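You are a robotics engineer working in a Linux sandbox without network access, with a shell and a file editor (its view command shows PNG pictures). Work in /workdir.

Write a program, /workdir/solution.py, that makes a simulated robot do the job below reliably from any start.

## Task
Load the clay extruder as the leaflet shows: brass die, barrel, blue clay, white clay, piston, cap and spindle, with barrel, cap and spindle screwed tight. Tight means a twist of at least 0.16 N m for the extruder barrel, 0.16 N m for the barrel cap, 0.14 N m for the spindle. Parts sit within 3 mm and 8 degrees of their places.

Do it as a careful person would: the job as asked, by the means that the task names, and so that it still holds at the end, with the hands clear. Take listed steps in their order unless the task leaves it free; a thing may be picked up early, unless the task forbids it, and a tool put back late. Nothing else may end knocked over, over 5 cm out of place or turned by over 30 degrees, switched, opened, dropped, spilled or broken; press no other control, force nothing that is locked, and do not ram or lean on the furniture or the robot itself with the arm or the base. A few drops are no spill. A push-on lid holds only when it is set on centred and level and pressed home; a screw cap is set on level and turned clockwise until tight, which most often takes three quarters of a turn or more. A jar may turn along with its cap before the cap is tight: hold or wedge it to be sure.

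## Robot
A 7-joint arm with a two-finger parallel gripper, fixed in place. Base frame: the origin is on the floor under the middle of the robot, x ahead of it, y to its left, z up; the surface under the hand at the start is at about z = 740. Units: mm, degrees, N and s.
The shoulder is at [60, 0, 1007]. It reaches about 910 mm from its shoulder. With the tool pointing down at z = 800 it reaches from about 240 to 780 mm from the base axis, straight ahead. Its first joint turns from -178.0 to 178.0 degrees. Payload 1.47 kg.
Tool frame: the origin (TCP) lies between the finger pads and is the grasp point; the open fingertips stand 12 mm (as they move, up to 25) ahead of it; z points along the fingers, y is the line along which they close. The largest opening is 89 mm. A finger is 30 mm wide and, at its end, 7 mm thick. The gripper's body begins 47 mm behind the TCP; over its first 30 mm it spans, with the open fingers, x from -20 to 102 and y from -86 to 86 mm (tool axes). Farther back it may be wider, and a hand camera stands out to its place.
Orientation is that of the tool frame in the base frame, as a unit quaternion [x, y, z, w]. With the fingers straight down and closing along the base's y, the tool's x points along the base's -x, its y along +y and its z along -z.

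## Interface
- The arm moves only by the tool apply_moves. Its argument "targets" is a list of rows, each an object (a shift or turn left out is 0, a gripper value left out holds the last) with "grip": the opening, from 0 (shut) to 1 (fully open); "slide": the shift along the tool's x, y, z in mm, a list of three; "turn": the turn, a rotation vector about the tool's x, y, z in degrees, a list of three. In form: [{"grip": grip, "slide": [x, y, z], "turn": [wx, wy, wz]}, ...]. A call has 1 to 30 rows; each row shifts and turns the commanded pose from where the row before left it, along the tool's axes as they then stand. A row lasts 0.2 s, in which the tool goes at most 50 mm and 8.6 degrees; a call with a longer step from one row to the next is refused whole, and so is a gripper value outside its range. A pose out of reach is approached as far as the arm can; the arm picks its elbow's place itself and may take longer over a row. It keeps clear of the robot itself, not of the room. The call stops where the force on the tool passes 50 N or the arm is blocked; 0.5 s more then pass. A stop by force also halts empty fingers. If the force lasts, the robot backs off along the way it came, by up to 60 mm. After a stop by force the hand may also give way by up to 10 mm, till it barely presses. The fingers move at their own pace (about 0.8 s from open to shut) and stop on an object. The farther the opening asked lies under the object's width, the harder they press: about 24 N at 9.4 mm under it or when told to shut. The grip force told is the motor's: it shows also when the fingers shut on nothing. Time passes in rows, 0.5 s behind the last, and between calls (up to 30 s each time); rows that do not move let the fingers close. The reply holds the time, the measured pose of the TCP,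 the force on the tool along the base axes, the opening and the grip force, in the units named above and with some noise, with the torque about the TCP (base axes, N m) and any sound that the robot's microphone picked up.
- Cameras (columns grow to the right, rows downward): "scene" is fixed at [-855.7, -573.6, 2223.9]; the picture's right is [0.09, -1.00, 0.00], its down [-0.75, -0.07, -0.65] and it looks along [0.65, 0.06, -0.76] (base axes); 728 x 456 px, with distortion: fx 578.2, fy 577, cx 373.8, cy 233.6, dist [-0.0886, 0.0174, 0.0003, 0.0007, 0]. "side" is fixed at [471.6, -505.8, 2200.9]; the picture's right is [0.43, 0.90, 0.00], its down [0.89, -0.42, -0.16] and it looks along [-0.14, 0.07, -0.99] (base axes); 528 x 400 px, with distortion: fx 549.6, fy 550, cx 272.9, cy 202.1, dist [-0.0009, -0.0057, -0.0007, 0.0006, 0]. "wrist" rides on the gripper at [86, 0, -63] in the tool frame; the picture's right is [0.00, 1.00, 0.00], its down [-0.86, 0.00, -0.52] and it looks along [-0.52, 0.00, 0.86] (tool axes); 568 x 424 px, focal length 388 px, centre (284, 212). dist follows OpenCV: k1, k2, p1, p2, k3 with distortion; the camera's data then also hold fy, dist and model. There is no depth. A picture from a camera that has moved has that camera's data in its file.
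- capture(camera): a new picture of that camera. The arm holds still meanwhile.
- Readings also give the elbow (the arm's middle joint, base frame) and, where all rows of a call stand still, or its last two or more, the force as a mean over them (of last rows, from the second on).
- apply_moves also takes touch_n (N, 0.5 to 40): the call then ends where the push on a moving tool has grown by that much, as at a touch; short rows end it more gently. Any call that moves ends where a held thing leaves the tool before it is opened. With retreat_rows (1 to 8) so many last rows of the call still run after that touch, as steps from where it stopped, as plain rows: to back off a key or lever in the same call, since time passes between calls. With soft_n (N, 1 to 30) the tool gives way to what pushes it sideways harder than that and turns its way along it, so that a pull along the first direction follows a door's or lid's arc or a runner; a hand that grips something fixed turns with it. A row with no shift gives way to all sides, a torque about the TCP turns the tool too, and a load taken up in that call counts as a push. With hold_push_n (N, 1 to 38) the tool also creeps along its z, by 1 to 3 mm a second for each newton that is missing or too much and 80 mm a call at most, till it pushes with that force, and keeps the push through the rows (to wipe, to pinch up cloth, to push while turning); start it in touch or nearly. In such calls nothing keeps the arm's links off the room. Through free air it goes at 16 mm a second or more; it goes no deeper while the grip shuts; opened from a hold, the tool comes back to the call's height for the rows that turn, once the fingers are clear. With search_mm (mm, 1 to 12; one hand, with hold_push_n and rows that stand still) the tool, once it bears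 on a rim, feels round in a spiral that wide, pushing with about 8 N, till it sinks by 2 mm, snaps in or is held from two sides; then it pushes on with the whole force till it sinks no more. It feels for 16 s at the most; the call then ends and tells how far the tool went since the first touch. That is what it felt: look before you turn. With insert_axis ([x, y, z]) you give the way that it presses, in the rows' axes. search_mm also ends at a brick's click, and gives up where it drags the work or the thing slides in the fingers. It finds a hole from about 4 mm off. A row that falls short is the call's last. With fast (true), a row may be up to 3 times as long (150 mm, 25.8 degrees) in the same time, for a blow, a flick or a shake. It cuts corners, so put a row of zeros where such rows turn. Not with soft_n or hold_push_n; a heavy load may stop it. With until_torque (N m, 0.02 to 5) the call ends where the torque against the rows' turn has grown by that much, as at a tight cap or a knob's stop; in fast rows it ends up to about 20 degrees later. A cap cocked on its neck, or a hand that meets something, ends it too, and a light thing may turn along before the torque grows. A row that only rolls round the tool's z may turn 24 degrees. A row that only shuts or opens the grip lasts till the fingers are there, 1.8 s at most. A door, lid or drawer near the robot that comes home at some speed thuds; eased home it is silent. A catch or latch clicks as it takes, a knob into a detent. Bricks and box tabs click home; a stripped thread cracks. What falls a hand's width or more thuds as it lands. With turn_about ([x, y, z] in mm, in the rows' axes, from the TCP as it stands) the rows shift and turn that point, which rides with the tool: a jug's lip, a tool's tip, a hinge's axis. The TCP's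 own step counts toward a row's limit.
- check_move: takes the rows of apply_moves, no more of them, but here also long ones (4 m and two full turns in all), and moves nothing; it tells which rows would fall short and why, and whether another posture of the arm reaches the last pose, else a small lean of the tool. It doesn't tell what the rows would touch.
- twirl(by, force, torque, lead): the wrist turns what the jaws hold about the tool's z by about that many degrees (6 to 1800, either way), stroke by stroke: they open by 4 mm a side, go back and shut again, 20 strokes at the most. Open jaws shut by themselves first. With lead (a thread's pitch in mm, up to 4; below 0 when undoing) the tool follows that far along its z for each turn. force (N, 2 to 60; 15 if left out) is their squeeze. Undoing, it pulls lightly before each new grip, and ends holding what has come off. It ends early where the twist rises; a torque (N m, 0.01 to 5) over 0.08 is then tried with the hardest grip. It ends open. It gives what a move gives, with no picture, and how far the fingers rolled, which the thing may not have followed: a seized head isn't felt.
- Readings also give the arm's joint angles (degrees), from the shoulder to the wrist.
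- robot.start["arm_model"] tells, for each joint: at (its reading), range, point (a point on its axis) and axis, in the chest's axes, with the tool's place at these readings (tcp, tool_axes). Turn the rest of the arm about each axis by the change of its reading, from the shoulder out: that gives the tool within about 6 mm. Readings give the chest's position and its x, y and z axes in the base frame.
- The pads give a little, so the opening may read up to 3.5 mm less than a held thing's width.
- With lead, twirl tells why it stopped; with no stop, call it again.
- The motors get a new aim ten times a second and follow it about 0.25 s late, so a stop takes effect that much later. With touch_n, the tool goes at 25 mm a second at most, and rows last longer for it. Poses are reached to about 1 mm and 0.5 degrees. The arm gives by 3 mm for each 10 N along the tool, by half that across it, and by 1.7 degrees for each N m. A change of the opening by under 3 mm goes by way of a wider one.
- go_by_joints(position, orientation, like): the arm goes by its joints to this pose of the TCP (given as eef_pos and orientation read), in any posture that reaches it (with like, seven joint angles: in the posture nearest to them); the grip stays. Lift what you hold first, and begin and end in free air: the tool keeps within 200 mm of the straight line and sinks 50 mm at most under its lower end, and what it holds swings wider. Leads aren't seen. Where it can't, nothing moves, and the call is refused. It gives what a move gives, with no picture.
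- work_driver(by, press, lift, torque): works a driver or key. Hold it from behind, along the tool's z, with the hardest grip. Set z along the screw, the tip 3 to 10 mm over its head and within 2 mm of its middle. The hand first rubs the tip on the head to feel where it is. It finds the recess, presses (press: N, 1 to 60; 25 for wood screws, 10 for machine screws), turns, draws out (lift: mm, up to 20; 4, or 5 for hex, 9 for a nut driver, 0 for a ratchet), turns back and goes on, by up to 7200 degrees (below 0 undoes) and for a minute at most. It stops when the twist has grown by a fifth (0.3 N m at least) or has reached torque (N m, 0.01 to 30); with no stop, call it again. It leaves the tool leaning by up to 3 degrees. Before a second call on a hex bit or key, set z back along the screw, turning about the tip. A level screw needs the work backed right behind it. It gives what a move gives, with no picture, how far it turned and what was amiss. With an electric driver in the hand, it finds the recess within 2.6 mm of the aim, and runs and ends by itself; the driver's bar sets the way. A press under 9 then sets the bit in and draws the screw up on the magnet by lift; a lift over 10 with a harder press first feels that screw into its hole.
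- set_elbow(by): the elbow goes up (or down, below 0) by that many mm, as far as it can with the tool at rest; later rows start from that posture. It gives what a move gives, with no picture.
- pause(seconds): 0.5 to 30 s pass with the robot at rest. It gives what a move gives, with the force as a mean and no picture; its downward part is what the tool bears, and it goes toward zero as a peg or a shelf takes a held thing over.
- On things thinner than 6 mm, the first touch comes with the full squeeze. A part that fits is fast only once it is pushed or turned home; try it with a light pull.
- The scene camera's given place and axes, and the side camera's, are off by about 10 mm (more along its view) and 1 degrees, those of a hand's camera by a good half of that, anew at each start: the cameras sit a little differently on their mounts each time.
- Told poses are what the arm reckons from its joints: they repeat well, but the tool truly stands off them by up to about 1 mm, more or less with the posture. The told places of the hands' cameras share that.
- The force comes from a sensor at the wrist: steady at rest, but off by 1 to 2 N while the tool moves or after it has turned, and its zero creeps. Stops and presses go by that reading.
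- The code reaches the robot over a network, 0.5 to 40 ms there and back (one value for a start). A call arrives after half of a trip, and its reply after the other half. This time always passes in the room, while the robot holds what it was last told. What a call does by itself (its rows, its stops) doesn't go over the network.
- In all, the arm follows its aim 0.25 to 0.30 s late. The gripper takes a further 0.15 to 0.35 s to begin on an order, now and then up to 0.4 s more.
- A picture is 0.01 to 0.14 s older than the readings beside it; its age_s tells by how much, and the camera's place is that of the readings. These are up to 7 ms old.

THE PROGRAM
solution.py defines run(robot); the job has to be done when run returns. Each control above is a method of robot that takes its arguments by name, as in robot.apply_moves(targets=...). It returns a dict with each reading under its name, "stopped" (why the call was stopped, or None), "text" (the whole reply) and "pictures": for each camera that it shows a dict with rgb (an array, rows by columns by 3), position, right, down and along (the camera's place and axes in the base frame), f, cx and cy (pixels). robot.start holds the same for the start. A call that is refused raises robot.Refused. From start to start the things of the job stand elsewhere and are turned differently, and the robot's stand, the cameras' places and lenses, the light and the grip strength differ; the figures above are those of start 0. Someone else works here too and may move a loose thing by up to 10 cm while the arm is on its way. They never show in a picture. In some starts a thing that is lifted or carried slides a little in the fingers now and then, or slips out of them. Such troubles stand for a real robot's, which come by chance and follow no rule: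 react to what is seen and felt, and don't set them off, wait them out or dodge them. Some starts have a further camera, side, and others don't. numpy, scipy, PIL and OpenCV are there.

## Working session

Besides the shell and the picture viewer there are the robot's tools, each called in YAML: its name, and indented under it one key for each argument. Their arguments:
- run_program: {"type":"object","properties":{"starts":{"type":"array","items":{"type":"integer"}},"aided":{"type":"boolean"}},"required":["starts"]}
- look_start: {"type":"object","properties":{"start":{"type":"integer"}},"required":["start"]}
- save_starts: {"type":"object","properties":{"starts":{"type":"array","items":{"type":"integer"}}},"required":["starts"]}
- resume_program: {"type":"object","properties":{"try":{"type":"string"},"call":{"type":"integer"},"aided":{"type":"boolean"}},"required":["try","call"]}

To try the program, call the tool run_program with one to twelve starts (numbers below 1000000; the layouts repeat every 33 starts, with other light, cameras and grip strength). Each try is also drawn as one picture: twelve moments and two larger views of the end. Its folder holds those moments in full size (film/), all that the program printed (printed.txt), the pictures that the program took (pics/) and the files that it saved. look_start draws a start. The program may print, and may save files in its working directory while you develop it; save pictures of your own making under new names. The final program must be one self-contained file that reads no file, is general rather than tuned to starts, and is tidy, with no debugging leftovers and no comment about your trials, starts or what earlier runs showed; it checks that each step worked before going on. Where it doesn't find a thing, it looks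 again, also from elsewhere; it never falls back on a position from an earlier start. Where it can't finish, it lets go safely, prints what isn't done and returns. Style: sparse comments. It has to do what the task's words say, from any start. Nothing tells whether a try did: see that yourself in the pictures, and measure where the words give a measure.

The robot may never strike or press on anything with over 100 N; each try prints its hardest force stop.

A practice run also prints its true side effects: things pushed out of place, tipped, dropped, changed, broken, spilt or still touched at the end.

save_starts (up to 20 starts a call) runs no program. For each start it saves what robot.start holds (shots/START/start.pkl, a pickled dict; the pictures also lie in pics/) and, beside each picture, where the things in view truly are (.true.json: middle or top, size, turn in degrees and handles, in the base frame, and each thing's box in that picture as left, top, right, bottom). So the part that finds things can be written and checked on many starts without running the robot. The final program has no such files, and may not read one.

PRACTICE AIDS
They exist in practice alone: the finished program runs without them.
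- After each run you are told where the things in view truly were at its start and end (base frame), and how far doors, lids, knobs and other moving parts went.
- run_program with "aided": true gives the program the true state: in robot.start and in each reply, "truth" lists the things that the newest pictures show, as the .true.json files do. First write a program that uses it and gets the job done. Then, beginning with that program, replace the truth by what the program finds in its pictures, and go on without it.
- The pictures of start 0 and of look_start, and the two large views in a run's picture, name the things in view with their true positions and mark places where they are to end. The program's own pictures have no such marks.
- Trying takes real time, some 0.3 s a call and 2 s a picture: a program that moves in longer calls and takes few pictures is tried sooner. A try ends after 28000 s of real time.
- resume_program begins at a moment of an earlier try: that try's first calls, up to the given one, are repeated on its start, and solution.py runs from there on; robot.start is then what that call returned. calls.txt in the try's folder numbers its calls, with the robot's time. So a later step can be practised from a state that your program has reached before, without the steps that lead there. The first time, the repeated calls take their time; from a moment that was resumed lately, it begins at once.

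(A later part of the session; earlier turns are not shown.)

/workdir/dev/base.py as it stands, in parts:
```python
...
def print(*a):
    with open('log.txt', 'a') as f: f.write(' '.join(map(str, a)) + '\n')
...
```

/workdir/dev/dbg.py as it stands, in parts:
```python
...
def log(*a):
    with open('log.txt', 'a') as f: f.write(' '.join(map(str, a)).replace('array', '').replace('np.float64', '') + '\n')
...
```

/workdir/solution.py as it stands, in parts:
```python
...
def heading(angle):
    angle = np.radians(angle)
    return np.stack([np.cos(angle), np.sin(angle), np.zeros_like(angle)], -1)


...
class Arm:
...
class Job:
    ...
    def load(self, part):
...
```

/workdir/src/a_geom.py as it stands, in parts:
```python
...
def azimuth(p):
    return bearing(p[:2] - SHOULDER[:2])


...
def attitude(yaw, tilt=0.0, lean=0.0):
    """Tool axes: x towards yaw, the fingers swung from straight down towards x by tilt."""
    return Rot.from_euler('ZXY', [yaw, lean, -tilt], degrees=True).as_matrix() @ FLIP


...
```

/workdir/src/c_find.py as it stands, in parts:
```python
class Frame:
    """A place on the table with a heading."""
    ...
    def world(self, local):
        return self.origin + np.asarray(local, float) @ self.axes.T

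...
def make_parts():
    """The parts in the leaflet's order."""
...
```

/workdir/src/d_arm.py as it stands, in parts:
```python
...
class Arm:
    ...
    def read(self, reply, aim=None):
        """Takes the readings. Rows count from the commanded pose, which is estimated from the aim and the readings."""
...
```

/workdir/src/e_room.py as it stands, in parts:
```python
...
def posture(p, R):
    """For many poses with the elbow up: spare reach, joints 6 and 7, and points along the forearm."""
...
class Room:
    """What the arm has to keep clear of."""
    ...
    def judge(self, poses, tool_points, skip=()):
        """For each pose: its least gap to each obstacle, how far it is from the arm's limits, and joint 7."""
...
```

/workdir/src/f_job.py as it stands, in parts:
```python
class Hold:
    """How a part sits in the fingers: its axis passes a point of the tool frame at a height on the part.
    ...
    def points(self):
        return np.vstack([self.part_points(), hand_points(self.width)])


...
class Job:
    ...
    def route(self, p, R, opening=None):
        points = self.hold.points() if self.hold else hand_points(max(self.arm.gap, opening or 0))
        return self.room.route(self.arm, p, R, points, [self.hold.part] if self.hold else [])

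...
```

```bash
cd /workdir; sed -n 331,660p src/f_job.py; cat dev/dbg.py dev/mk.sh dev/lg.sh dev/h.py dev/t11.py
```

```text
                    groups.setdefault(hold.width + play, []).append((total, poses, hold, hold.width + play))
        return merge(*[self.room.best(options, hand_points(opening), [part]) for opening, options in groups.items()],
                     key=lambda option: option[0])

    def reach_in(self, p, R):
        """Brings the open fingers along their length to a grasp."""
        arm = self.arm
        near = p - min(45, (p - arm.p) @ R[:, 2]) * R[:, 2]
        arm.follow([(near, R)] * 2 + [(p + t * (near - p), R) for t in (0.5, 0.25, 0.1, 0)], touch_n=6)
        if np.linalg.norm(arm.p - p) > 3:
            self.failed.append(R)
            arm.shift(arm.p - 50 * R[:, 2])
            raise Trouble('the fingers met something')

    def pick(self, part):
        arm = self.arm
        for _ in range(4):
            expected, axis = part.foot, part.axis
            grasps = self.grasps(part)
            best = next(grasps, None)
            if best is None:
                raise Trouble('there is no room to grasp it')
            _, poses, hold, opening = self.go_to_first(chain([best], grasps), 'there is no way to it', best[3])
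            log('plan', part.name, '%.1f' % _, angles(poses[0][1]).round(), 'theta %.0f' % hold.tilt, opening)  #D
            if abs(arm.gap - opening) > 3:
                arm.grip(opening)
            if self.confirm(part):
                break
            self.search(part, expected)
        else:
            raise Trouble('it does not stay where it was seen')
        R = poses[0][1]
        if part.lies():
            R = attitude(*(angles(R) + [np.clip(wrap(bearing(part.axis) - bearing(axis)), -7, 7), 0, 0]))
        self.reach_in(part.foot - R @ hold.foot, R)
        arm.grip(0)
        self.hold = hold.moved((arm.R.T @ (part.point(hold.height) - arm.p) - hold.point) * [1, 0, 1])
        self.check_grip()
        dbg_hold(self)  #D
        self.see_offset()
        self.must(arm.shift(arm.p + 30 * UP, step=10))
        self.check_grip()

    def holds(self):
        return self.hold is not None and -7 < self.arm.gap - self.hold.width < 3

    def check_grip(self):
        if not self.holds():
            raise Trouble('it is not in the fingers')

    def release(self):
        arm = self.arm
        arm.grip(arm.gap + 16)
        self.hold = None
        self.must(arm.shift(arm.p - 60 * arm.R[:, 2], step=15))

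    def put_down(self):
        """Sets the held part on a free spot: upright if the hold allows that, else lying with its foot outward."""
        arm, room, hold, part = self.arm, self.room, self.hold, self.hold.part
        upright = part is not self.spindle and -42 < hold.tilt < 65
        tilt = hold.tilt if upright else hold.tilt - 90 * np.sign(hold.tilt)
        spots = room.table.world([(x, y, 20) for x in np.arange(80, room.depth - 150, 40) for y in np.arange(-400, 401, 40)])
        hands = spots + 110 * (UP - square_to(spots - SHOULDER, UP))
        options = []
        for place, space in zip(spots, room.gaps(np.array([spots, hands]), [part])[1:].min((0, 1))):
            radius = np.linalg.norm((place - SHOULDER)[:2])
            for turn in range(-150, 151, 30) if space > 50 and 380 < radius < 680 else ():
                R = attitude(azimuth(place) + turn, tilt)
                p = level(place - R @ hold.point, TABLE + 8 - (hold.points() @ R[2]).min())
                astray = turn if upright else wrap(bearing(-R @ hold.axis) - azimuth(place))
                cost = abs(astray) / 60 + abs(radius - 520) / 150 + np.linalg.norm(p - arm.p) / 500 - min(space, 130) / 30
                options.append((cost, [(p + 25 * UP, R), (p, R), (p - 60 * R[:, 2], R)]))
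        _, poses = self.go_to_first(room.best(options, hold.points(), [part]), 'there is no place to put it down')
        self.check_grip()
        arm.shift(poses[1][0] - 14 * UP, step=2.5, touch_n=3)
        foot, axis = arm.p + arm.R @ hold.foot, arm.R @ hold.axis
        part.foot, part.axis = (level(foot, TABLE), UP) if upright else (level(foot, TABLE + girth(part)), unit(level(axis, 0)))
        log('put down', part.name, part.foot, part.axis)  #D
        self.release()

    # Putting in

    def fit_hold(self, hold, shifts, blur):
        """For each shift in the tool frame, how well a new picture shows the part there."""
        p, R = self.arm.p, self.arm.R
        return hold.part.shape.score([self.look()], p + R @ hold.foot, R @ hold.axis, shifts @ R.T, blur, R @ hold.tips)

    def see_offset(self):
        """Measures where the fingers have closed on a part that still rests on its support."""
        arm, hold = self.arm, self.hold
        if hold.part is self.spindle and hold.width == hold.part.width:
            self.hold, score = fit_spindle(self.look(), arm.p, arm.R, hold, np.arange(-18, 19), np.arange(-24, 25, 8))
            miss = (hold.point - self.hold.point) @ hold.across
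            self.bias = miss * hold.across * (abs(miss) < 4 and abs(self.hold.tilt - hold.tilt) < 2)
            self.hold = self.hold.moved(self.bias)
            log('see_offset spindle', '%.2f' % score, self.hold.point - hold.point, 'turn %.1f roll %.1f/%.1f' % (self.hold.tilt - hold.tilt, self.hold.roll, hold.roll), self.bias)  #D
        else:
            steps = np.array([(a, b) for a in np.arange(-15, 15.1, 0.2) for b in np.arange(-1.2, 1.3, 0.3)])
            shifts = steps @ [unit(np.cross(SIDE, arm.R[2])), SIDE]
            scores = self.fit_hold(hold, shifts, 0.7) - np.minimum(0.006 * steps[:, 0] ** 2, 0.1)
            log('see_offset', hold.part.name, shifts[scores.argmax()], '%.2f' % scores.max())  #D
            self.hold = hold.moved(shifts[scores.argmax()] * [1, 0, 1])
        self.grasped = self.hold
        dbg_hold(self)  #D

    def see_slide(self):
        """Measures how the part has slid in the fingers since it was grasped."""
        arm, hold = self.arm, self.grasped
        if hold.part is self.spindle:
            seen, score = fit_spindle(self.look(), arm.p, arm.R, hold, np.arange(-36, 37), [0])
            log('see_swing', '%.2f' % score, seen.point + self.bias - hold.point, 'turn %.1f' % (seen.tilt - hold.tilt))  #D
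            if score < 0.15:
                raise Trouble('it is not to be seen in the fingers')
            self.hold = seen.moved(self.bias)
        else:
            steps = np.array([(a, b) for a in np.arange(-3, 36, 0.25) for b in (-0.6, 0, 0.6, 1.2)])
            scores = self.fit_hold(hold, steps @ [-hold.axis, SIDE], 2.0) + 0.03 * (steps[:, 0] < 2.5)
            slide = steps[scores.argmax(), 0]
            log('see_slide', hold.part.name, steps[scores.argmax()], '%.2f' % scores.max(), 'null %.2f' % scores[steps[:, 0] < 2.5].max())  #D
            self.hold = hold.moved(-slide * hold.axis) if slide >= 2.5 else hold
        dbg_hold(self)  #D
        if not self.hold.fit_to_insert():
            raise Trouble('it has slid in the fingers')

    def held_foot(self):
        return self.arm.p + self.arm.R @ self.hold.foot

    def depth(self):
        return TABLE + self.hold.part.mouth - self.held_foot()[2]

    def upright(self):
        return attitude(angles(self.arm.R)[0], self.hold.tilt)

    def hover(self):
        """Brings the held part over the extruder and sees how it hangs now."""
        for _ in range(3):
            tilt = self.hold.tilt
            self.go_to_first(self.insertions(self.hold), 'there is no room to put it in')
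            self.check_grip()
            self.see_slide()
            if abs(self.hold.tilt - tilt) < 6:
                return
        raise Trouble('it keeps swinging in the fingers')

    def feel_foot(self, top):
        """Measures how far the foot hangs down by setting it on the extruder's top, beside the opening."""
        arm, R = self.arm, self.upright()
        beside = self.over(top) + 8.5 * R[:, 1] - R @ self.hold.foot
        if not arm.shift(beside + 9 * UP, R, step=8, touch_n=4):
            arm.shift(beside - 6 * UP, R, step=1.5, touch_n=2)
        self.check_grip()
        if self.hold.part is self.spindle:
            self.see_slide()
        correction = (TABLE + top - self.held_foot()[2]) * self.hold.axis
        log('felt', self.hold.part.name, '%.1f' % (correction @ self.hold.axis), bool(arm.reply['stopped']))  #D
        if arm.reply['stopped']:
            self.hold, self.bias = self.hold.moved(correction), self.bias + correction
        dbg_hold(self)  #D
        self.must(arm.shift(arm.p + 5 * UP, R))

    def lower(self, start):
        """Lowers the held part into the opening, feeling round for it if need be; True if it is in."""
        arm, part, R = self.arm, self.hold.part, self.upright()
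        rim = self.over(part.mouth) - R @ self.hold.foot
        above = rim + (start - part.mouth) * UP
        if not arm.shift(above, R, step=8, touch_n=6):
            arm.settle(above, R)
        dbg_hold(self)  #D
        wanted = part.entry if part.pitch else min(part.entry, self.hold.protrusion())
        arm.shift(rim - (wanted + 6) * UP, R, step=2, touch_n=4)
        log('touch', part.name, 'depth %.1f of %.1f' % (self.depth(), wanted))  #D
        dbg_hold(self)  #D
        enough, before = wanted - (2 if part.pitch else 4), -np.inf
        while self.holds() and before + 1.5 < self.depth() < enough:
            before = self.depth()
            arm.read(self.robot.apply_moves(targets=[{}] * 5, hold_push_n=7, search_mm=4, insert_axis=(-arm.R[2]).tolist()))
            log('searched', part.name, 'depth %.1f' % self.depth())  #D
            dbg_hold(self)  #D
        self.check_grip()
        return self.depth() >= enough

    def peck(self):
        """Taps the spindle's tip down till it drops into the cap. Dragging it would swing it in the fingers."""
        arm, mouth, R = self.arm, self.over(self.spindle.mouth), self.upright()
        spots = lattice(6, 0.3) @ [np.cross(R[:, 1], UP), R[:, 1]]
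        odds = prior = np.exp(-(spots ** 2).sum(1) / 10 - (spots @ R[:, 1]) ** 2 / 8)
        for _ in range(24):
            hold = self.hold
            R = attitude(angles(R)[0], hold.tilt)
            p = mouth + spots[odds.argmax()] - R @ hold.foot
            if not arm.shift(p + 3.5 * UP, R, step=3, touch_n=2):
                arm.shift(p - 6.5 * UP, R, step=1.5, touch_n=2)
            self.check_grip()
            touched = arm.reply['stopped']
            self.see_slide()
            if np.linalg.norm(self.hold.foot - hold.foot) < 1.5:
                self.hold = hold
            miss = level(self.held_foot() - mouth, 0)
            log('peck', spots[odds.argmax()], miss, 'depth %.1f' % self.depth(), self.hold is hold)  #D
            if touched and 2.3 < self.depth() < 6 and np.linalg.norm(miss) < 7 and (arm.R @ self.hold.axis)[2] > 0.997:
                return True
            odds = odds * (1 - 0.98 * np.exp(-np.linalg.norm(spots - miss, axis=1) ** 4)) if self.hold is hold else prior
            self.must(arm.shift(arm.p + (self.depth() + 3.5) * UP, step=4))
        return False

    def insert(self, part):
        top = part.mouth + (self.die.shape.length - self.die.entry if part is self.barrel else 0)
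        for _ in range(2):
            self.hover()
            if part.pitch:
                self.feel_foot(top)
            if self.peck() if part is self.spindle else self.lower(top + (5 if part.pitch else 9)):
                part.foot, part.axis = self.over(part.mouth - min(self.depth(), part.entry)), UP
                return
            self.must(self.arm.shift(self.arm.p + 30 * UP, step=8))
        raise Trouble('it does not go in')

    def take_from_above(self, part, height, play):
        """Sets the open fingers round a part on the extruder's axis, with their tips at that height on it."""
        hold = Hold(part, 0, height, (0, 0, fingertip(part.width)))
        options = []
        for turn in range(-90, 91, 15):
            R = attitude(azimuth(self.boss) + turn)
            p = part.foot - R @ hold.foot
            options.append((abs(turn) / 200, [(p + 60 * UP, R), (p + 20 * UP, R)]))
        opening = part.width + play
        _, poses = self.go_to_first(self.room.best(options, hand_points(opening), [part]), 'it is out of reach', opening)
        R = poses[0][1]
        self.reach_in(part.foot - R @ hold.foot, R)
        self.arm.settle(part.foot - R @ hold.foot, R)
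        return hold

    def screw(self, part):
        arm = self.arm
        if self.hold and (abs(self.hold.tilt) > 3 or abs(self.hold.foot[0]) > 2.5 or self.hold.protrusion() > part.hold + 4):
            self.release()
        if self.hold is None:
            self.take_from_above(part, part.hold - (8 if part is self.spindle else 0), 18)
        self.hold, start = None, arm.p[2]
        for _ in range(5):
            stopped = arm.read(self.robot.twirl(by=1800, torque=part.torque, lead=part.pitch))
            log('twirl', arm.reply['fingers rolled'], arm.reply['strokes'], 'down %.1f' % (start - arm.p[2]), stopped)  #D
            if stopped:
                break
        part.foot = part.foot + (arm.p[2] - start) * UP
        self.must(arm.shift(arm.p + 60 * UP, step=15))
        if 'twist' not in (stopped or ''):
            raise Trouble('it does not get tight')

    def seen_height(self, part):
        """The height of the part's foot if a picture shows it upright on the extruder's axis, else None."""
        sunk = part.entry > part.shape.length
        view = self.look_at(self.over(max(part.mouth, part.seat + part.face[0])), 175, [31] if sunk else [0, 15])
        if sunk:
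            centre = self.over(part.seat + part.face[0])
            centre, score = Shape([(-0.1, 0, part.face[1])]).locate([view], centre, UP, 2)
            face, table = (np.median(tones(view.sample(view.pixel(ring))), 0)
                           for ring in (circle(centre, 9, 24), circle(self.over(0), 130, 60)))
            log('sunk', part.name, 'score %.2f' % score, (face - table).round(2).tolist(), centre - self.boss)  #D
            return part.seat
        side = np.array([unit(level(view.axes[:, 0], 0)), UP])
        foot, score = part.shape.locate([view], self.over((part.seat + part.mouth) / 2), UP, 16, side * [[0.15], [1]])
        log('in place', part.name, 'seat %+.1f' % (foot[2] - TABLE - part.seat), 'score %.2f' % score)  #D
        return part.seat

    def bring(self, part):
        """Takes the part in a hold in which it can be put in, laying it down in between if need be."""
        for _ in range(4):
            self.pick(part)
            if self.hold.fit_to_insert() and next(self.insertions(self.hold), None):
                return
            self.put_down()
        raise Trouble('it cannot be held so that it goes in')

    def load(self, part):
        near, self.failed = None, []
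        for _ in range(6):
            try:
                if self.holds():
                    self.must(self.arm.shift(self.arm.p + 25 * UP, step=8))
                    self.put_down()
                if part.foot is None:
                    self.search(part, near)
                self.bring(part)
                self.insert(part)
                self.screw(part) if part.pitch else self.release()
                part.foot = self.over(part.seat)
                self.seen_height(part)
                self.loaded.append(part)
                dbg_part(part)  #D
                return
            except (Trouble, self.robot.Refused) as trouble:
                failure = trouble
                log('TROUBLE', part.name, trouble)  #D
                if not self.holds():
                    near = self.arm.p if self.hold or part.foot is None else part.foot
                    if self.hold:
                        self.release()
                    part.foot = None
        raise Trouble(failure)

    def withdraw(self):
        """Sets down whatever is held and takes the hand clear."""
        for step in (self.put_down, self.go_home) if self.holds() else (self.go_home,):
            try:
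                step()
            except (Trouble, self.robot.Refused) as trouble:
                print(f'While withdrawing: {trouble}')


def run(robot):
    job = Job(robot)
    try:
        job.prepare()
        for part in job.parts:
            job.load(part)
    except (Trouble, robot.Refused) as trouble:
        left = [part.name for part in job.parts if part not in job.loaded]
        print(f'Not done: {", ".join(left)}. Stopped at the {left[0]}: {trouble}')
    if job.room:
        job.withdraw()

import pickle, time
np.set_printoptions(suppress=True, precision=1, linewidth=250)
DBG = {'truth': {}, 'n': 0, 'pics': [], 'calls': 0}
TNAME = {'barrel': 'extruder barrel', 'blue clay': 'blue clay slug', 'white clay': 'white clay slug', 'cap': 'barrel cap'}
LEN = {'brass die': 24, 'barrel': 105, 'blue clay': 27, 'white clay': 27, 'piston': 22, 'cap': 30, 'spindle': 88}
def log(*a):
    with open('log.txt', 'a') as f: f.write(' '.join(map(str, a)).replace('array', '').replace('np.float64', '') + '\n')
def dbg_reply(arm, rep):
    DBG['calls'] += 1
    extra = [k for k in rep if 'short' in k or 'reach' in k or 'sound' in k or 'heard' in k or 'went' in k]
    log('   . #%d t%.0f' % (DBG['calls'] - 1, rep['clock']), arm.p, angles(arm.R), 'F', np.array(rep['ft_force']), 'gap', arm.gap, 'j', np.round(rep['joint angles']).astype(int), ('STOP ' + rep['stopped'][:110]) if rep['stopped'] else '', {k: rep[k] for k in extra} or '', 'OUTOFREACH' if 'out of reach' in rep['text'] else '')
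    for t in rep.get('truth', []): DBG['truth'][t['name']] = t
def dbg_picture(arm, rep):
    DBG['calls'] += 1
    for t in rep.get('truth', []): DBG['truth'][t['name']] = t
    DBG['n'] += 1
    log('   . #%d picture %d' % (DBG['calls'] - 1, DBG['n']))
    pic = dict(rep['pictures']['wrist']); pic['rgb'] = cv2.imencode('.png', pic['rgb'])[1]
    with open('pics.pkl', 'ab') as f: pickle.dump(dict(n=DBG['n'], pic=pic, truth=rep.get('truth'), p=arm.p, R=arm.R, gap=arm.gap, mount=DBG['job'].mount.copy(), boss=DBG['job'].boss, hold=DBG['job'].hold and (DBG['job'].hold.part.name, DBG['job'].hold.tilt, DBG['job'].hold.height, DBG['job'].hold.point)), f)
def dbg_truth(part):
    return DBG['truth'].get(TNAME.get(part.name, part.name))
def dbg_part(part):
    t = dbg_truth(part)
    if t: log('  TRUE', part.name, t['centre'], 'tilt', t['tilt'], 'yaw', t['yaw'], 'err', part.point(LEN[part.name] / 2) - t['centre'], '%.1f' % wrap(bearing(part.axis) + 90 - t['yaw']) if abs(part.axis[2]) < .5 else '')
def dbg_hold(job):
    if not DBG['truth']: return
    rep = job.robot.capture(camera='wrist'); DBG['calls'] += 1
    for t in rep.get('truth', []): DBG['truth'][t['name']] = t
    h = job.hold; t = dbg_truth(h.part); c = job.arm.p + job.arm.R @ (h.foot + h.axis * LEN[h.part.name] / 2)
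    log('  HOLD', h.part.name, t['centre'], 'tilt', t['tilt'], 'mine %.1f' % np.degrees(np.arccos(np.clip((job.arm.R @ h.axis)[2], -1, 1))), 'err(tool)', job.arm.R.T @ (c - t['centre']), 'off axis', (np.array(t['centre']) - job.boss)[:2])
def dbg_room(job):
    r = job.room; L = DBG['truth'].get('leaflet')
    log('room', r.stand.yaw, r.table.yaw, r.table.local(job.boss), r.depth, 'easel', r.easel and (r.table.local(r.easel.origin), r.easel.yaw), (r.easel.world([96.5, 0, 0]) - L['centre'])[:2] if L and r.easel else '', 'rack', r.rack and (r.rack.origin, r.rack.yaw), DBG['truth'].get('die rack', {}).get('centre'))
_init = Job.__init__
def _new(self, robot):
    DBG['job'] = self; _init(self, robot)
Job.__init__ = _new
#!/bin/bash
cd /workdir
if [ "$1" = final ]; then cat src/[a-z]_*.py | grep -v '#D$' > solution.py; else cat src/[a-z]_*.py dev/dbg.py > solution.py; fi
python3 -m py_compile solution.py && wc -l solution.py
#!/bin/bash
# usage: lg.sh run [pattern]
for d in $(ls -d /workdir/runs/$1_start* | sort -t t -k3 -n); do echo "== $(basename $d) $(grep '^   \. #.* t[0-9]' $d/log.txt | tail -1 | awk '{print $2,$3}')"; grep -v '^   \. ' $d/log.txt | sed -n '/^calibrated/,$p' | grep -E "${2:-.}" | cut -c1-${3:-170}; done
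import glob,pickle,sys,os,time
for f in sorted(glob.glob('/workdir/src/[a-f]_*.py')): exec(compile(open(f).read(),f,'exec'))
np.set_printoptions(suppress=True,precision=2,linewidth=200)
def survey(d):
    saved,boss=pickle.load(open(d+'/survey.pkl','rb')); mount=np.zeros(6)
    V=[View(r['pictures']['wrist'],mount) for t,r in saved]
    if not os.path.exists(d+'/cal.npy'):
        b,n=calibrate(V,mount,boss); np.save(d+'/cal.npy',np.append(mount,b))
    x=np.load(d+'/cal.npy'); mount[:]=x[:6]
    for v in V: v.update()
    T={t['name']:t for _,r in saved for t in r['truth']}
    return V,x[6:],T
def dirs(pat='015'): return sorted(glob.glob('/workdir/runs/%s_start*'%pat),key=lambda d:int(d.split('start')[1]))
def wrist(f,mount,gap=OPEN): return View(pickle.load(open(f,"rb"))["pictures"]["wrist"],mount,gap)
M0=np.array([7.5,4.8,-3.3,0.1,0.27,0.0])
sys.path.insert(0,'/workdir/dev'); import pk
def runviews(d):
    P=pk.load(d); mount=P[max(P)]['mount'].copy()
    for r in P.values(): r['view']=View(r['pic'],mount,np.inf if r['hold'] else r['gap'])
    return P,P[max(P)]['boss']
def log(*a): print(*a)
def dbg_part(*a): pass
dbg_room=dbg_hold=dbg_reply=dbg_part
exec(open('/workdir/dev/h.py').read())
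NAMES=['brass die','extruder barrel','blue clay slug','white clay slug','piston','barrel cap','spindle']
class Fake: pass
def teleport(self,poses,opening=None,**k):
    self.p,self.R=poses[-1]; self.aim=poses[-1]; self.reply={'joint angles':[0]*6+[posture(self.p[None],self.R[None])[2][0]]}
    if opening: self.gap=opening
    self.top=max(q[2] for q,_ in poses); self.n=len(poses)
Arm.follow=teleport; Arm.grip=lambda s,o: setattr(s,'gap',o or job.want)
Job.confirm=lambda s,p: True; Job.see_offset=Job.check_grip=lambda s: None
for k in map(int,sys.argv[1:]):
    d='/workdir/runs/015_start%d'%k
    V,b,T=survey(d); r=Fake(); r.start=pickle.load(open('/workdir/shots/%d/start.pkl'%k,'rb')); job=Job(r); job.boss=b
    st=find_stand(V[:5],b); job.room=Room(st,Frame(st.world([-200,0,0]),st.yaw),564,job.parts); L=T['leaflet']; job.room.easel=Frame(np.array(L['centre'])-96.5*heading(L['yaw']+90),L['yaw']+90)
    R_=T['die rack']; job.room.rack=Frame(R_['centre'],R_['yaw']); job.room.other_dies=[level(T[n]['centre'],740) for n in('steel die','black die')]
    for p,n,l in zip(job.parts,NAMES,(24,105,27,27,22,30,88)):
        p.axis=-heading(T[n]['yaw']+90) if n=='spindle' else UP; p.foot=np.array(T[n]['centre'])-l/2*p.axis
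        if n!='spindle': p.foot[2]=762 if n=='brass die' else 740
    print('---',k); job.arm.follow([(job.over(260),attitude(azimuth(b)))])
    for p in job.parts:
        t0=time.time(); job.want=p.width; out=[]; log=lambda *a: out.append(' '.join(map(str,a)))
        try:
            job.bring(p); _,poses=job.go_to_first(job.insertions(job.hold),'no insertion'); out.append('insert %s top %.0f'%(angles(poses[0][1])-[azimuth(b),0,0],job.arm.top))
            p.foot,p.axis=job.over(p.seat),UP; job.release()
            if p.pitch: job.take_from_above(p,p.hold,18); job.arm.shift(job.arm.p+60*UP)
            job.look=lambda: None; job.look_at(job.over(max(p.mouth,p.seat+p.face[0])),175,[31] if p.entry>p.shape.length else [0,15])
            if p.name=='spindle' or 'theta 0' not in out[0] or len(out)>2: print('  ',' | '.join(out),'%.1fs'%(time.time()-t0))
        except Trouble as e: print('   TROUBLE',p.name,e,out); job.hold=None
        p.foot,p.axis=job.over(p.seat),UP
```

```bash
cd /workdir; cat dev/e10.py; dev/lg.sh 021 'TROUBLE|DROP' 200; grep -n -E '#(6[6-9]|7[0-4]) ' runs/021_start8/log.txt | cut -c1-220
```

```text
def run(robot):
    job = Job(robot); job.prepare(); arm = job.arm
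    rng = np.random.default_rng(int(abs(job.boss[0] * 100)))
    for part in job.parts:
        try:
            job.pick(part)
            start = arm.p.copy(); e = arm.angles(); tilt = rng.choice([0, 0, 25, 45]) * (part is not job.spindle)
            spots = job.room.table.world([(x, y, 20) for x in np.arange(130, 300, 40) for y in np.arange(-300, 301, 40)])
            space = job.room.gaps(spots, [part])[1:].min(0) - 2 * np.maximum(np.abs(np.linalg.norm((spots - SHOULDER)[:, :2], axis=1) - 520) - 100, 0)
            p = level(spots[np.argsort(-space)[rng.integers(3)]], TABLE + rng.uniform(190, 240))
            job.travel(p, attitude(azimuth(p), tilt + job.hold.tilt * (part is not job.spindle)))
            arm.follow([(arm.p + k * 20 * heading(azimuth(p) + 90), arm.R) for k in (1, 2, 3, 4)], 75)
            job.hold = None; part.foot = None; robot.pause(seconds=3)
            near = level(arm.p, TABLE + 30); n = DBG['n']; DBG['truth'].pop(TNAME.get(part.name, part.name), None)
            [job.look_at(near, 380, [31, 45, 15], azimuth(near) + turn) for turn in (-60, 60, 0)]
            t = dbg_truth(part)
            if not t: job.survey(); t = dbg_truth(part)
            log('DROP', part.name, 'tilt', tilt, 'from', near, 'pics', n + 1, DBG['n'], t and (t['centre'], t['tilt'], t['yaw']), t and '%.0f mm' % np.linalg.norm((near - t['centre'])[:2]))
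            if t: part.foot, part.axis = level(t['centre'], TABLE), UP
        except Trouble as e:
            log('TROUBLE', part.name, e); job.hold = None
    job.survey()
== 021_start4 #183 t312
DROP brass die tilt 45 from [231.5 460.1 770. ] pics 22 24 ([154.0, 574.0, 752.0], 180, -45.0) 138 mm
DROP barrel tilt 25 from [521.6 297.  770. ] pics 27 29 ([633.0, 303.0, 785.0], 65, 100.0) 112 mm
DROP blue clay tilt 25 from [595.9 189.5 770. ] pics 32 34 ([798.0, -187.0, 756.0], 91, 89.0) 427 mm
DROP white clay tilt 25 from [597.7 188.7 770. ] pics 37 39 ([736.0, 152.0, 753.0], 0, -63.0) 143 mm
TROUBLE piston no clear way for the arm
DROP cap tilt 0 from [263.8 438.7 770. ] pics 44 46 ([320.0, 401.0, 755.0], 0, 33.0) 68 mm
DROP spindle tilt 0 from [494.7 269.2 770. ] pics 53 55 ([567.0, 59.0, 756.0], 75, -28.0) 222 mm
== 021_start8 #165 t290
DROP brass die tilt 0 from [632.2 162.  770. ] pics 22 24 ([624.0, 16.0, 752.0], 180, 175.0) 146 mm
TROUBLE barrel no clear way for the arm
DROP blue clay tilt 0 from [564.3 216.9 770. ] pics 29 31 ([584.0, 156.0, 756.0], 91, -169.0) 64 mm
DROP white clay tilt 25 from [654.7 188.2 770. ] pics 34 36 ([702.0, 107.0, 756.0], 91, -64.0) 94 mm
DROP piston tilt 25 from [329.3 391.4 770. ] pics 39 41 ([504.0, 254.0, 751.0], 180, 114.0) 222 mm
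DROP cap tilt 0 from [323.5 443.6 770. ] pics 44 46 ([363.0, 407.0, 755.0], 0, -149.0) 54 mm
TROUBLE spindle stopped in row 3: the held thing left the tool; the commanded pose is now the measured one
== 021_start9 #168 t292
DROP brass die tilt 25 from [529.1 305.  770. ] pics 23 25 ([577.0, 240.0, 753.0], 55, -138.0) 81 mm
TROUBLE barrel no clear way for the arm
DROP blue clay tilt 0 from [396.  402.8 770. ] pics 30 32 ([461.0, 388.0, 756.0], 91, -79.0) 67 mm
DROP white clay tilt 25 from [550.3 386.7 770. ] pics 35 37 ([660.0, 349.0, 756.0], 91, 16.0) 116 mm
TROUBLE piston it is not in the fingers
DROP cap tilt 0 from [463.3 356.5 770. ] pics 41 43 ([487.0, 319.0, 755.0], 0, -120.0) 44 mm
DROP spindle tilt 0 from [661.  199.4 770. ] pics 46 48 ([714.0, 189.0, 756.0], 75, 66.0) 54 mm
== 021_start10 #189 t337
DROP brass die tilt 0 from [505.5 199.5 770. ] pics 23 25 ([446.0, 313.0, 758.0], 90, 19.0) 128 mm
DROP barrel tilt 25 from [562.8 200.4 770. ] pics 28 30 ([675.0, 204.0, 789.0], 58, -15.0) 112 mm
DROP blue clay tilt 25 from [604.4 117.2 770. ] pics 33 35 ([686.0, 71.0, 753.0], 0, 96.0) 94 mm
DROP white clay tilt 0 from [505.4 199.3 770. ] pics 38 40 ([525.0, 151.0, 753.0], 180, -87.0) 52 mm
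DROP piston tilt 0 from [572.8 145.3 770. ] pics 43 45 ([553.0, 173.0, 751.0], 0, 48.0) 34 mm
DROP cap tilt 25 from [234.6 394.9 770. ] pics 48 50 ([335.0, 472.0, 755.0], 180, 86.0) 127 mm
DROP spindle tilt 0 from [233.  394.6 770. ] pics 53 55 ([529.0, 431.0, 756.0], 75, 145.0) 298 mm
== 021_start11 #159 t275
TROUBLE brass die no clear way for the arm
TROUBLE barrel no clear way for the arm
TROUBLE blue clay no clear way for the arm
DROP white clay tilt 0 from [207.  478.8 770. ] pics 30 32 ([112.0, 548.0, 756.0], 91, 59.0) 118 mm
DROP piston tilt 0 from [207.6 478.2 770. ] pics 35 37 ([302.0, 431.0, 756.0], 90, 80.0) 106 mm
DROP cap tilt 0 from [303.3 409.1 770. ] pics 40 42 ([337.0, 381.0, 755.0], 0, -166.0) 44 mm
DROP spindle tilt 0 from [364.6 415.9 770. ] pics 45 47 ([454.0, 393.0, 756.0], 75, 177.0) 92 mm
92:   . #67 picture 26
95:   . #69 t137 [147.  490.6 862. ] [79.9 -0.   0.2] F [-0.3 -0.4 -1.5] gap 41.3 j [ 32  20  51 119 -20  50  14]   
97:   . #70 t140 [ 142.9  467.3 1099.7] [79.9 -0.1  0.2] F [ 0.4  0.1 -1.5] gap 41.3 j [24 -1 56 96  1 85  0]   
98:   . #71 t142 [ 143.   467.2 1100.3] [79.9  0.1  0.1] F [-0.1 -0.1 -1.3] gap 41.3 j [24 -1 56 95  1 85  0]   
99:   . #72 t146 [490.4 176.9 844.7] [22.3 -0.1  0. ] F [ 0.2 -0.1 -0.4] gap 46.4 j [ -2  10  25 128  -6  44   4]  {'heard': 'thud'} 
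101:   . #73 picture 27
104:   . #74 t149 [491.1 177.6 775.3] [22.3  0.1 -0. ] F [-0.2  0.   0. ] gap 46.4 j [  0  19  22 129 -13  33   9]   
```

```bash
cd /workdir; grep -n -B6 -A1 'TROUBLE' runs/021_start11/log.txt | cut -c1-200 | head -40; grep '^room' runs/021_start{11,8,9,4}/log.txt; cat dev/pk.py
```

```text
68-   . #48 t100 [338.9 567.5 802.7] [133.7  -0.    0. ] F [-0.2  0.3  0.5] gap 36.0 j [ 43  46  28  84 -24  57 -56]   
69-  HOLD brass die [339.0, 567.0, 774.0] tilt 0 mine 0.0 err(tool) [-0.   0.3  0. ] off axis [-173.7  258.9]
70-   . #50 picture 23
71-see_offset brass die [-1.   0.3  0. ] 0.28
72-  HOLD brass die [339.0, 567.0, 774.0] tilt 0 mine 0.0 err(tool) [-1.   0.3  0. ] off axis [-173.7  258.9]
73-   . #52 t101 [339.1 567.2 833.4] [133.7  -0.    0. ] F [ 0.1  0.1 -0.5] gap 36.0 j [ 42  43  29  83 -23  60 -57]   
74:TROUBLE brass die no clear way for the arm
75-   . #53 t105 [503.  253.6 901.3] [79.8  0.5  0. ] F [-0.3  0.3 -0.1] gap 56.9 j [ 12  12  19 114  -4  54 -47]   
--
81-   . #56 t111 [504.4 253.7 831.5] [79.9 -0.1 -0.2] F [-0.4 -0.1  0.4] gap 41.2 j [ 13  19  18 118  -8  45 -44]   
82-  HOLD barrel [504.0, 253.0, 792.0] tilt 0 mine 0.3 err(tool) [ 0.3  0.4 -0.5] off axis [ -8.7 -55.1]
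83-   . #58 picture 25
84-see_offset barrel [ 1.4 -0.3 -0. ] 0.12
85-  HOLD barrel [504.0, 253.0, 792.0] tilt 0 mine 0.3 err(tool) [ 1.7  0.4 -0.5] off axis [ -8.7 -55.1]
86-   . #60 t112 [504.6 253.4 861.5] [79.9 -0.1 -0.2] F [ 0.   0.2 -1.5] gap 41.2 j [ 12  16  18 116  -7  49 -45]   
87:TROUBLE barrel no clear way for the arm
88-   . #61 t117 [639.   75.5 844.9] [ 7.2 -0.1  0.2] F [0.2 0.  0.4] gap 46.8 j [ 6 29  2 98 -1 53  1]   
--
94-   . #64 t124 [639.2  76.1 773.7] [ 7.2 -0.2  0.2] F [ 0.2 -0.1  0.3] gap 30.8 j [  8  36   0 100   0  44   0]   
95-  HOLD blue clay [638.0, 77.0, 754.0] tilt 0 mine 0.3 err(tool) [0.5 1.  0.5] off axis [ 125.3 -231.1]
96-   . #66 picture 27
97-see_offset blue clay [ 0.6 -0.9 -0. ] 0.32
98-  HOLD blue clay [638.0, 77.0, 754.0] tilt 0 mine 0.3 err(tool) [1.1 1.  0.5] off axis [ 125.3 -231.1]
99-   . #68 t125 [639.2  76.3 803.5] [ 7.2 -0.1  0.2] F [-0.2  0.2 -0.2] gap 30.8 j [ 8 33  0 99  0 48  0]   
100:TROUBLE blue clay no clear way for the arm
101-   . #69 t130 [718.9  25.7 846.1] [ 2.5 -0.   0. ] F [-0.1  0.1  0. ] gap 46.8 j [ 3 45 -2 72  2 63 -1]   
runs/021_start11/log.txt:room 45.0 45.0 [200.  -0.  74.] 564.0 easel (([ 251.2, -341.6,    0. ]), (51.0)) [1.  0.9] rack (([354.9, 548.2, 740. ]), (132.0)) [355.0, 548.0, 758.0]
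runs/021_start8/log.txt:room 45.0 45.0 [200.  -0.  74.] 563.9999999999999 easel (([ 251.8, -354.9,    0. ]), (58.0)) [-0.2 -0.3] rack (([266.9, 526.6, 740. ]), (133.5)) [266.0, 527.0, 758.0]
runs/021_start9/log.txt:room 45.0 45.0 [198.   0.  74.] 564.0 easel (([ 298., -192.,    0.]), (44.0)) [0.4 1.3] rack (([341.7, 516.1, 740. ]), (132.0)) [342.0, 515.0, 758.0]
runs/021_start4/log.txt:room 45.0 45.0 [198.   0.  74.] 564.0 easel (([ 274.6, -259.2,    0. ]), (33.5)) [-1.5 -0.9] rack (([432.9, 640.5, 740. ]), (145.5)) [433.0, 641.0, 758.0]
import pickle, cv2, numpy as np
def load(d):
    out=[]
    with open(f'/workdir/runs/{d}/pics.pkl','rb') as f:
        while True:
            try: r=pickle.load(f)
            except EOFError: break
            r['pic']['rgb']=cv2.imdecode(r['pic']['rgb'],1); out.append(r)
    return {r['n']:r for r in out}
def sheet(ims,cols=3,scale=1.0,name='/workdir/pics/v.png'):
    ims=[cv2.resize(np.clip(i,0,255).astype(np.uint8),None,fx=scale,fy=scale,interpolation=cv2.INTER_AREA if scale<1 else cv2.INTER_CUBIC) for i in ims]
    h=max(i.shape[0] for i in ims); w=max(i.shape[1] for i in ims)
    rows=(len(ims)+cols-1)//cols; S=np.zeros((rows*h,cols*w,3),np.uint8)
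    for k,i in enumerate(ims): S[k//cols*h:k//cols*h+i.shape[0],k%cols*w:k%cols*w+i.shape[1]]=i
    cv2.imwrite(name,S[...,::-1])
if __name__=='__main__':
    import sys
    cols,scale=int(sys.argv[1]),float(sys.argv[2]); ims=[]
    for a in sys.argv[3:]:
        d,ns=a.split(':'); P=load(d)
        ims+=[P[int(n)]['pic']['rgb'] for n in ns.split(',')]
    sheet(ims,cols,scale)
```

```bash
cd /workdir; cat > dev/t23.py <<'E'
exec(open('/workdir/dev/h.py').read())
class Fake: pass
b=np.array([512.7,308.1,814.]); st=Frame(b,45); tb=Frame(st.world([-200,0,0]),45)
parts=make_parts(); room=Room(st,tb,564,parts); room.easel=Frame(tb.world([251,-342,0]),51); room.rack=Frame([354.9,548.2,740],132)
arm=Fake(); arm.p=np.array([639.2,76.3,803.5]); arm.R=attitude(7.2); arm.angles=lambda: np.array([7.2,0,0])
h=Hold(parts[2],0,15,(0,0,20))
for z in (930,980):
  for tilt in (0,25,45):
    p=np.array([207,478.,z]); R=attitude(azimuth(p),tilt)
    g,e,s=room.judge([(p,R)],h.points(),[parts[2]])
    try: n=len(room.route(arm,p,R,h.points(),[parts[2]]))
    except Trouble: n=None
    print(z,tilt,g.min().round(),e.round(),n,[x.round() for x in posture(p[None],R[None])[:3]])
E
python3 dev/t23.py
```

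```text
930 0 156.0 [87.] 18 [array([186.]), array([58.]), array([0.])]
930 25 152.0 [12.] 18 [array([116.]), array([21.]), array([0.])]
930 45 155.0 [-30.] None [array([178.]), array([9.]), array([180.])]
980 0 206.0 [102.] 19 [array([165.]), array([66.]), array([0.])]
980 25 202.0 [30.] 19 [array([136.]), array([30.]), array([0.])]
980 45 205.0 [-30.] None [array([199.]), array([17.]), array([180.])]
```

```bash
cd /workdir; grep -n 'go_by\|^7[0-2]' runs/021_start8/calls.txt | cut -c1-260; python3 - <<'E'
import pickle
s=pickle.load(open('/workdir/shots/8/start.pkl','rb'))
for j in s['arm_model']['joints'] if 'joints' in s['arm_model'] else s['arm_model']: print(j)
E
cat > dev/e11.py <<'E'
def run(robot):
    arm = Arm(robot)
    def go(p, R, like):
        try:
            r = robot.go_by_joints(position=list(map(float, p)), orientation=Rot.from_matrix(R).as_quat().tolist(), like=like)
            arm.read(r); log(r['text'][:300])
        except robot.Refused as e: log('refused', e)
    p, R = arm.p.copy(), arm.R.copy(); az = float(azimuth(p))
    go(p, R, [az, 0, 0, 96, 0, 85, 0])
    go(p + 60 * heading(az), R, [az, 10, 0, 86, 0, 85, 0])
    go(p, R, [az - 50, 0, 50, 96, 0, 85, 0])
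    go(p + 60 * heading(az), R, [az - 50, 10, 50, 86, 0, 85, 0])
    go(p - 60 * heading(az), R, [az, -10, 0, 106, 0, 85, 0])
    go(p - 60 * heading(az), R, [az - 50, -10, 50, 106, 0, 85, 0])
    go(p - 60 * heading(az), R, [az, -10, 0, 106, 0, 85, 0])
E
(cat src/[a-z]_*.py dev/dbg.py dev/e11.py) > solution.py
```

```text
35:35 76.5 s go_by_joints
39:39 84.6 s go_by_joints
45:45 96.7 s go_by_joints
70:70 137.0 s apply_moves
71:71 140.4 s apply_moves
72:72 142.3 s go_by_joints
at
range
point
axis
slides
tcp
tool_axes
```

resume_program:
  try: "021_start8"
  call: 70

```text
start 8: the program ran to its end; ended at 148 s after 7 calls; force stops 0; side effects: ext barrel is still touched; picture: runs/022_start8/film.png
truly, at the start (base frame, mm): brass die middle [249.0, 545.0, 774.0], turned -46.0 degrees; blue clay slug middle [490.0, 176.0, 753.0], turned -152.0 degrees; white clay slug middle [403.0, 354.0, 753.0], turned -36.0 degrees; piston middle [459.0, 556.0, 751.0], turned -7.0 degrees; extruder barrel middle [148.0, 491.0, 792.0], turned -152.0 degrees; barrel cap middle [449.0, 275.0, 755.0], turned 78.0 degrees; spindle middle [393.0, 203.0, 763.0], turned -134.0 degrees; black die middle [284.0, 509.0, 774.0], turned -46.0 degrees; die rack middle [266.0, 527.0, 758.0], turned -46.0 degrees; steel die middle [214.0, 581.0, 774.0], turned -46.0 degrees
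truly, at the end (base frame, mm): brass die middle [624.0, 16.0, 752.0], turned 175.0 degrees; blue clay slug middle [490.0, 176.0, 753.0], turned -152.0 degrees; white clay slug middle [403.0, 354.0, 753.0], turned -36.0 degrees; piston middle [459.0, 556.0, 751.0], turned -7.0 degrees; extruder barrel middle [136.0, 432.0, 829.0], turned -146.0 degrees; barrel cap middle [449.0, 275.0, 755.0], turned 78.0 degrees; spindle middle [393.0, 203.0, 763.0], turned -134.0 degrees; black die middle [284.0, 509.0, 774.0], turned -46.0 degrees; steel die middle [214.0, 580.0, 774.0], turned -46.0 degrees; die rack middle [266.0, 527.0, 758.0], turned -46.0 degrees
```

```bash
cd /workdir; cut -c1-330 runs/022_start8/log.txt; python3 - <<'E'
import pickle
s=pickle.load(open('/workdir/shots/8/start.pkl','rb'))
print(s['arm_model']['range'])
E
```

```text
   . #0 t137 [146.8 490.7 862. ] [79.8 -0.   0.2] F [-0.3 -0.4 -1.5] gap 41.3 j [ 32  20  51 119 -20  50  14]   
   . #1 t138 [146.5 490.8 862.2] [79.9  0.  -0.2] F [ 0.  -0.1 -1.6] gap 41.3 j [ 54  14  28 119  -9  48   7]   
clock: 138.2
eef_pos: [146.5, 490.8, 862.2]
orientation: [0.767, 0.642, 0.001, 0.001]
ft_force: [0.0, -0.1, -1.6]
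moment: [0.01, 0.01, -0.01]
finger_gap: 41.3
grip_force: 27.6
joint angles: [53.8, 14.4, 27.5, 119.1, -8.9, 48.5, 6.6]
elbow: [110.0, 108.9, 1279.1]
chest position: [-0.2, -0.0, 1007.1]

   . #2 t139 [157.4 550.1 862.1] [79.9 -0.1 -0.1] F [-0.3 -0.1 -1.7] gap 41.3 j [ 57  26  26 104 -14  54   9]   
clock: 139.3
eef_pos: [157.4, 550.1, 862.1]
orientation: [0.767, 0.642, 0.0, 0.001]
ft_force: [-0.3, -0.1, -1.7]
moment: [0.03, -0.04, -0.01]
finger_gap: 41.3
grip_force: 27.3
joint angles: [57.1, 25.5, 26.0, 103.9, -13.6, 53.8, 9.2]
elbow: [131.9, 154.0, 1251.0]
chest position: [-0.2, 0.1, 1007.1]

   . #3 t141 [146.8 490.5 861.7] [79.9 -0.2 -0. ] F [ 0.   0.3 -1.3] gap 41.3 j [ 20  28  65 118 -31  54  22]   
clock: 140.7
eef_pos: [146.8, 490.5, 861.7]
orientation: [0.767, 0.642, -0.001, 0.001]
ft_force: [0.0, 0.3, -1.3]
moment: [-0.04, 0.02, 0.0]
finger_gap: 41.3
grip_force: 27.6
joint angles: [20.3, 27.7, 64.9, 117.8, -31.2, 54.1, 22.2]
elbow: [189.9, 99.0, 1256.1]
chest position: [-0.2, -0.0, 1007.1]

   . #4 t142 [157.5 550.1 862.1] [79.8  0.1  0.2] F [-0.1 -0.1 -1.3] gap 41.3 j [ 40  32  47 103 -27  57  18]   
clock: 141.8
eef_pos: [157.5, 550.1, 862.1]
orientation: [0.767, 0.641, 0.0, -0.002]
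ft_force: [-0.1, -0.1, -1.3]
moment: [0.03, -0.01, 0.0]
finger_gap: 41.3
grip_force: 27.7
joint angles: [39.6, 31.8, 47.2, 103.3, -27.3, 56.9, 18.0]
elbow: [178.0, 147.0, 1236.8]
chest position: [-0.2, -0.0, 1007.1]
   . #5 t144 [136.2 431.  861.9] [79.7 -0.   0.2] F [-0.2 -0.2 -1.8] gap 41.3 j [ 77   2   3 133   0  45   0]   
clock: 143.5
eef_pos: [136.2, 431.0, 861.9]
orientation: [0.768, 0.641, -0.001, -0.001]
ft_force: [-0.2, -0.2, -1.8]
moment: [0.02, -0.01, 0.0]
finger_gap: 41.3
grip_force: 27.7
joint angles: [77.0, 2.5, 2.9, 132.7, 0.1, 44.8, 0.2]
elbow: [71.8, 64.0, 1297.0]
chest position: [-0.2, -0.0, 1007.1]
che
   . #6 t146 [136.1 431.4 861.7] [79.8 -0.1  0.2] F [-0.2  0.1 -1.7] gap 40.5 j [ -1  21  83 131 -27  50  20]   
clock: 145.8
eef_pos: [136.1, 431.4, 861.7]
orientation: [0.767, 0.641, -0.002, -0.001]
ft_force: [-0.2, 0.1, -1.7]
moment: [-0.03, -0.02, 0.0]
finger_gap: 40.5
grip_force: 25.5
joint angles: [-1.1, 20.8, 83.3, 131.3, -27.2, 49.5, 20.3]
elbow: [170.9, 50.1, 1279.1]
chest position: [-0.2, -0.0, 1007.
   . #7 t148 [136.2 431.5 862.1] [79.8 -0.   0.2] F [-0.3  0.1 -2. ] gap 40.0 j [ 76   3   3 132   0  45   0]   
clock: 148.1
eef_pos: [136.2, 431.5, 862.1]
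orientation: [0.767, 0.641, -0.001, -0.001]
ft_force: [-0.3, 0.1, -2.0]
moment: [-0.02, -0.05, 0.0]
finger_gap: 40.0
grip_force: 25.9
joint angles: [76.5, 2.6, 3.4, 132.5, 0.1, 44.9, 0.0]
elbow: [72.1, 64.9, 1296.9]
chest position: [-0.2, -0.0, 1007.1]
che
[[-175.0, 175.0], [-116.0, 118.0], [-175.0, 175.0], [-3.0, 181.0], [-175.0, 175.0], [-95.0, 178.0], [-175.0, 175.0]]
```

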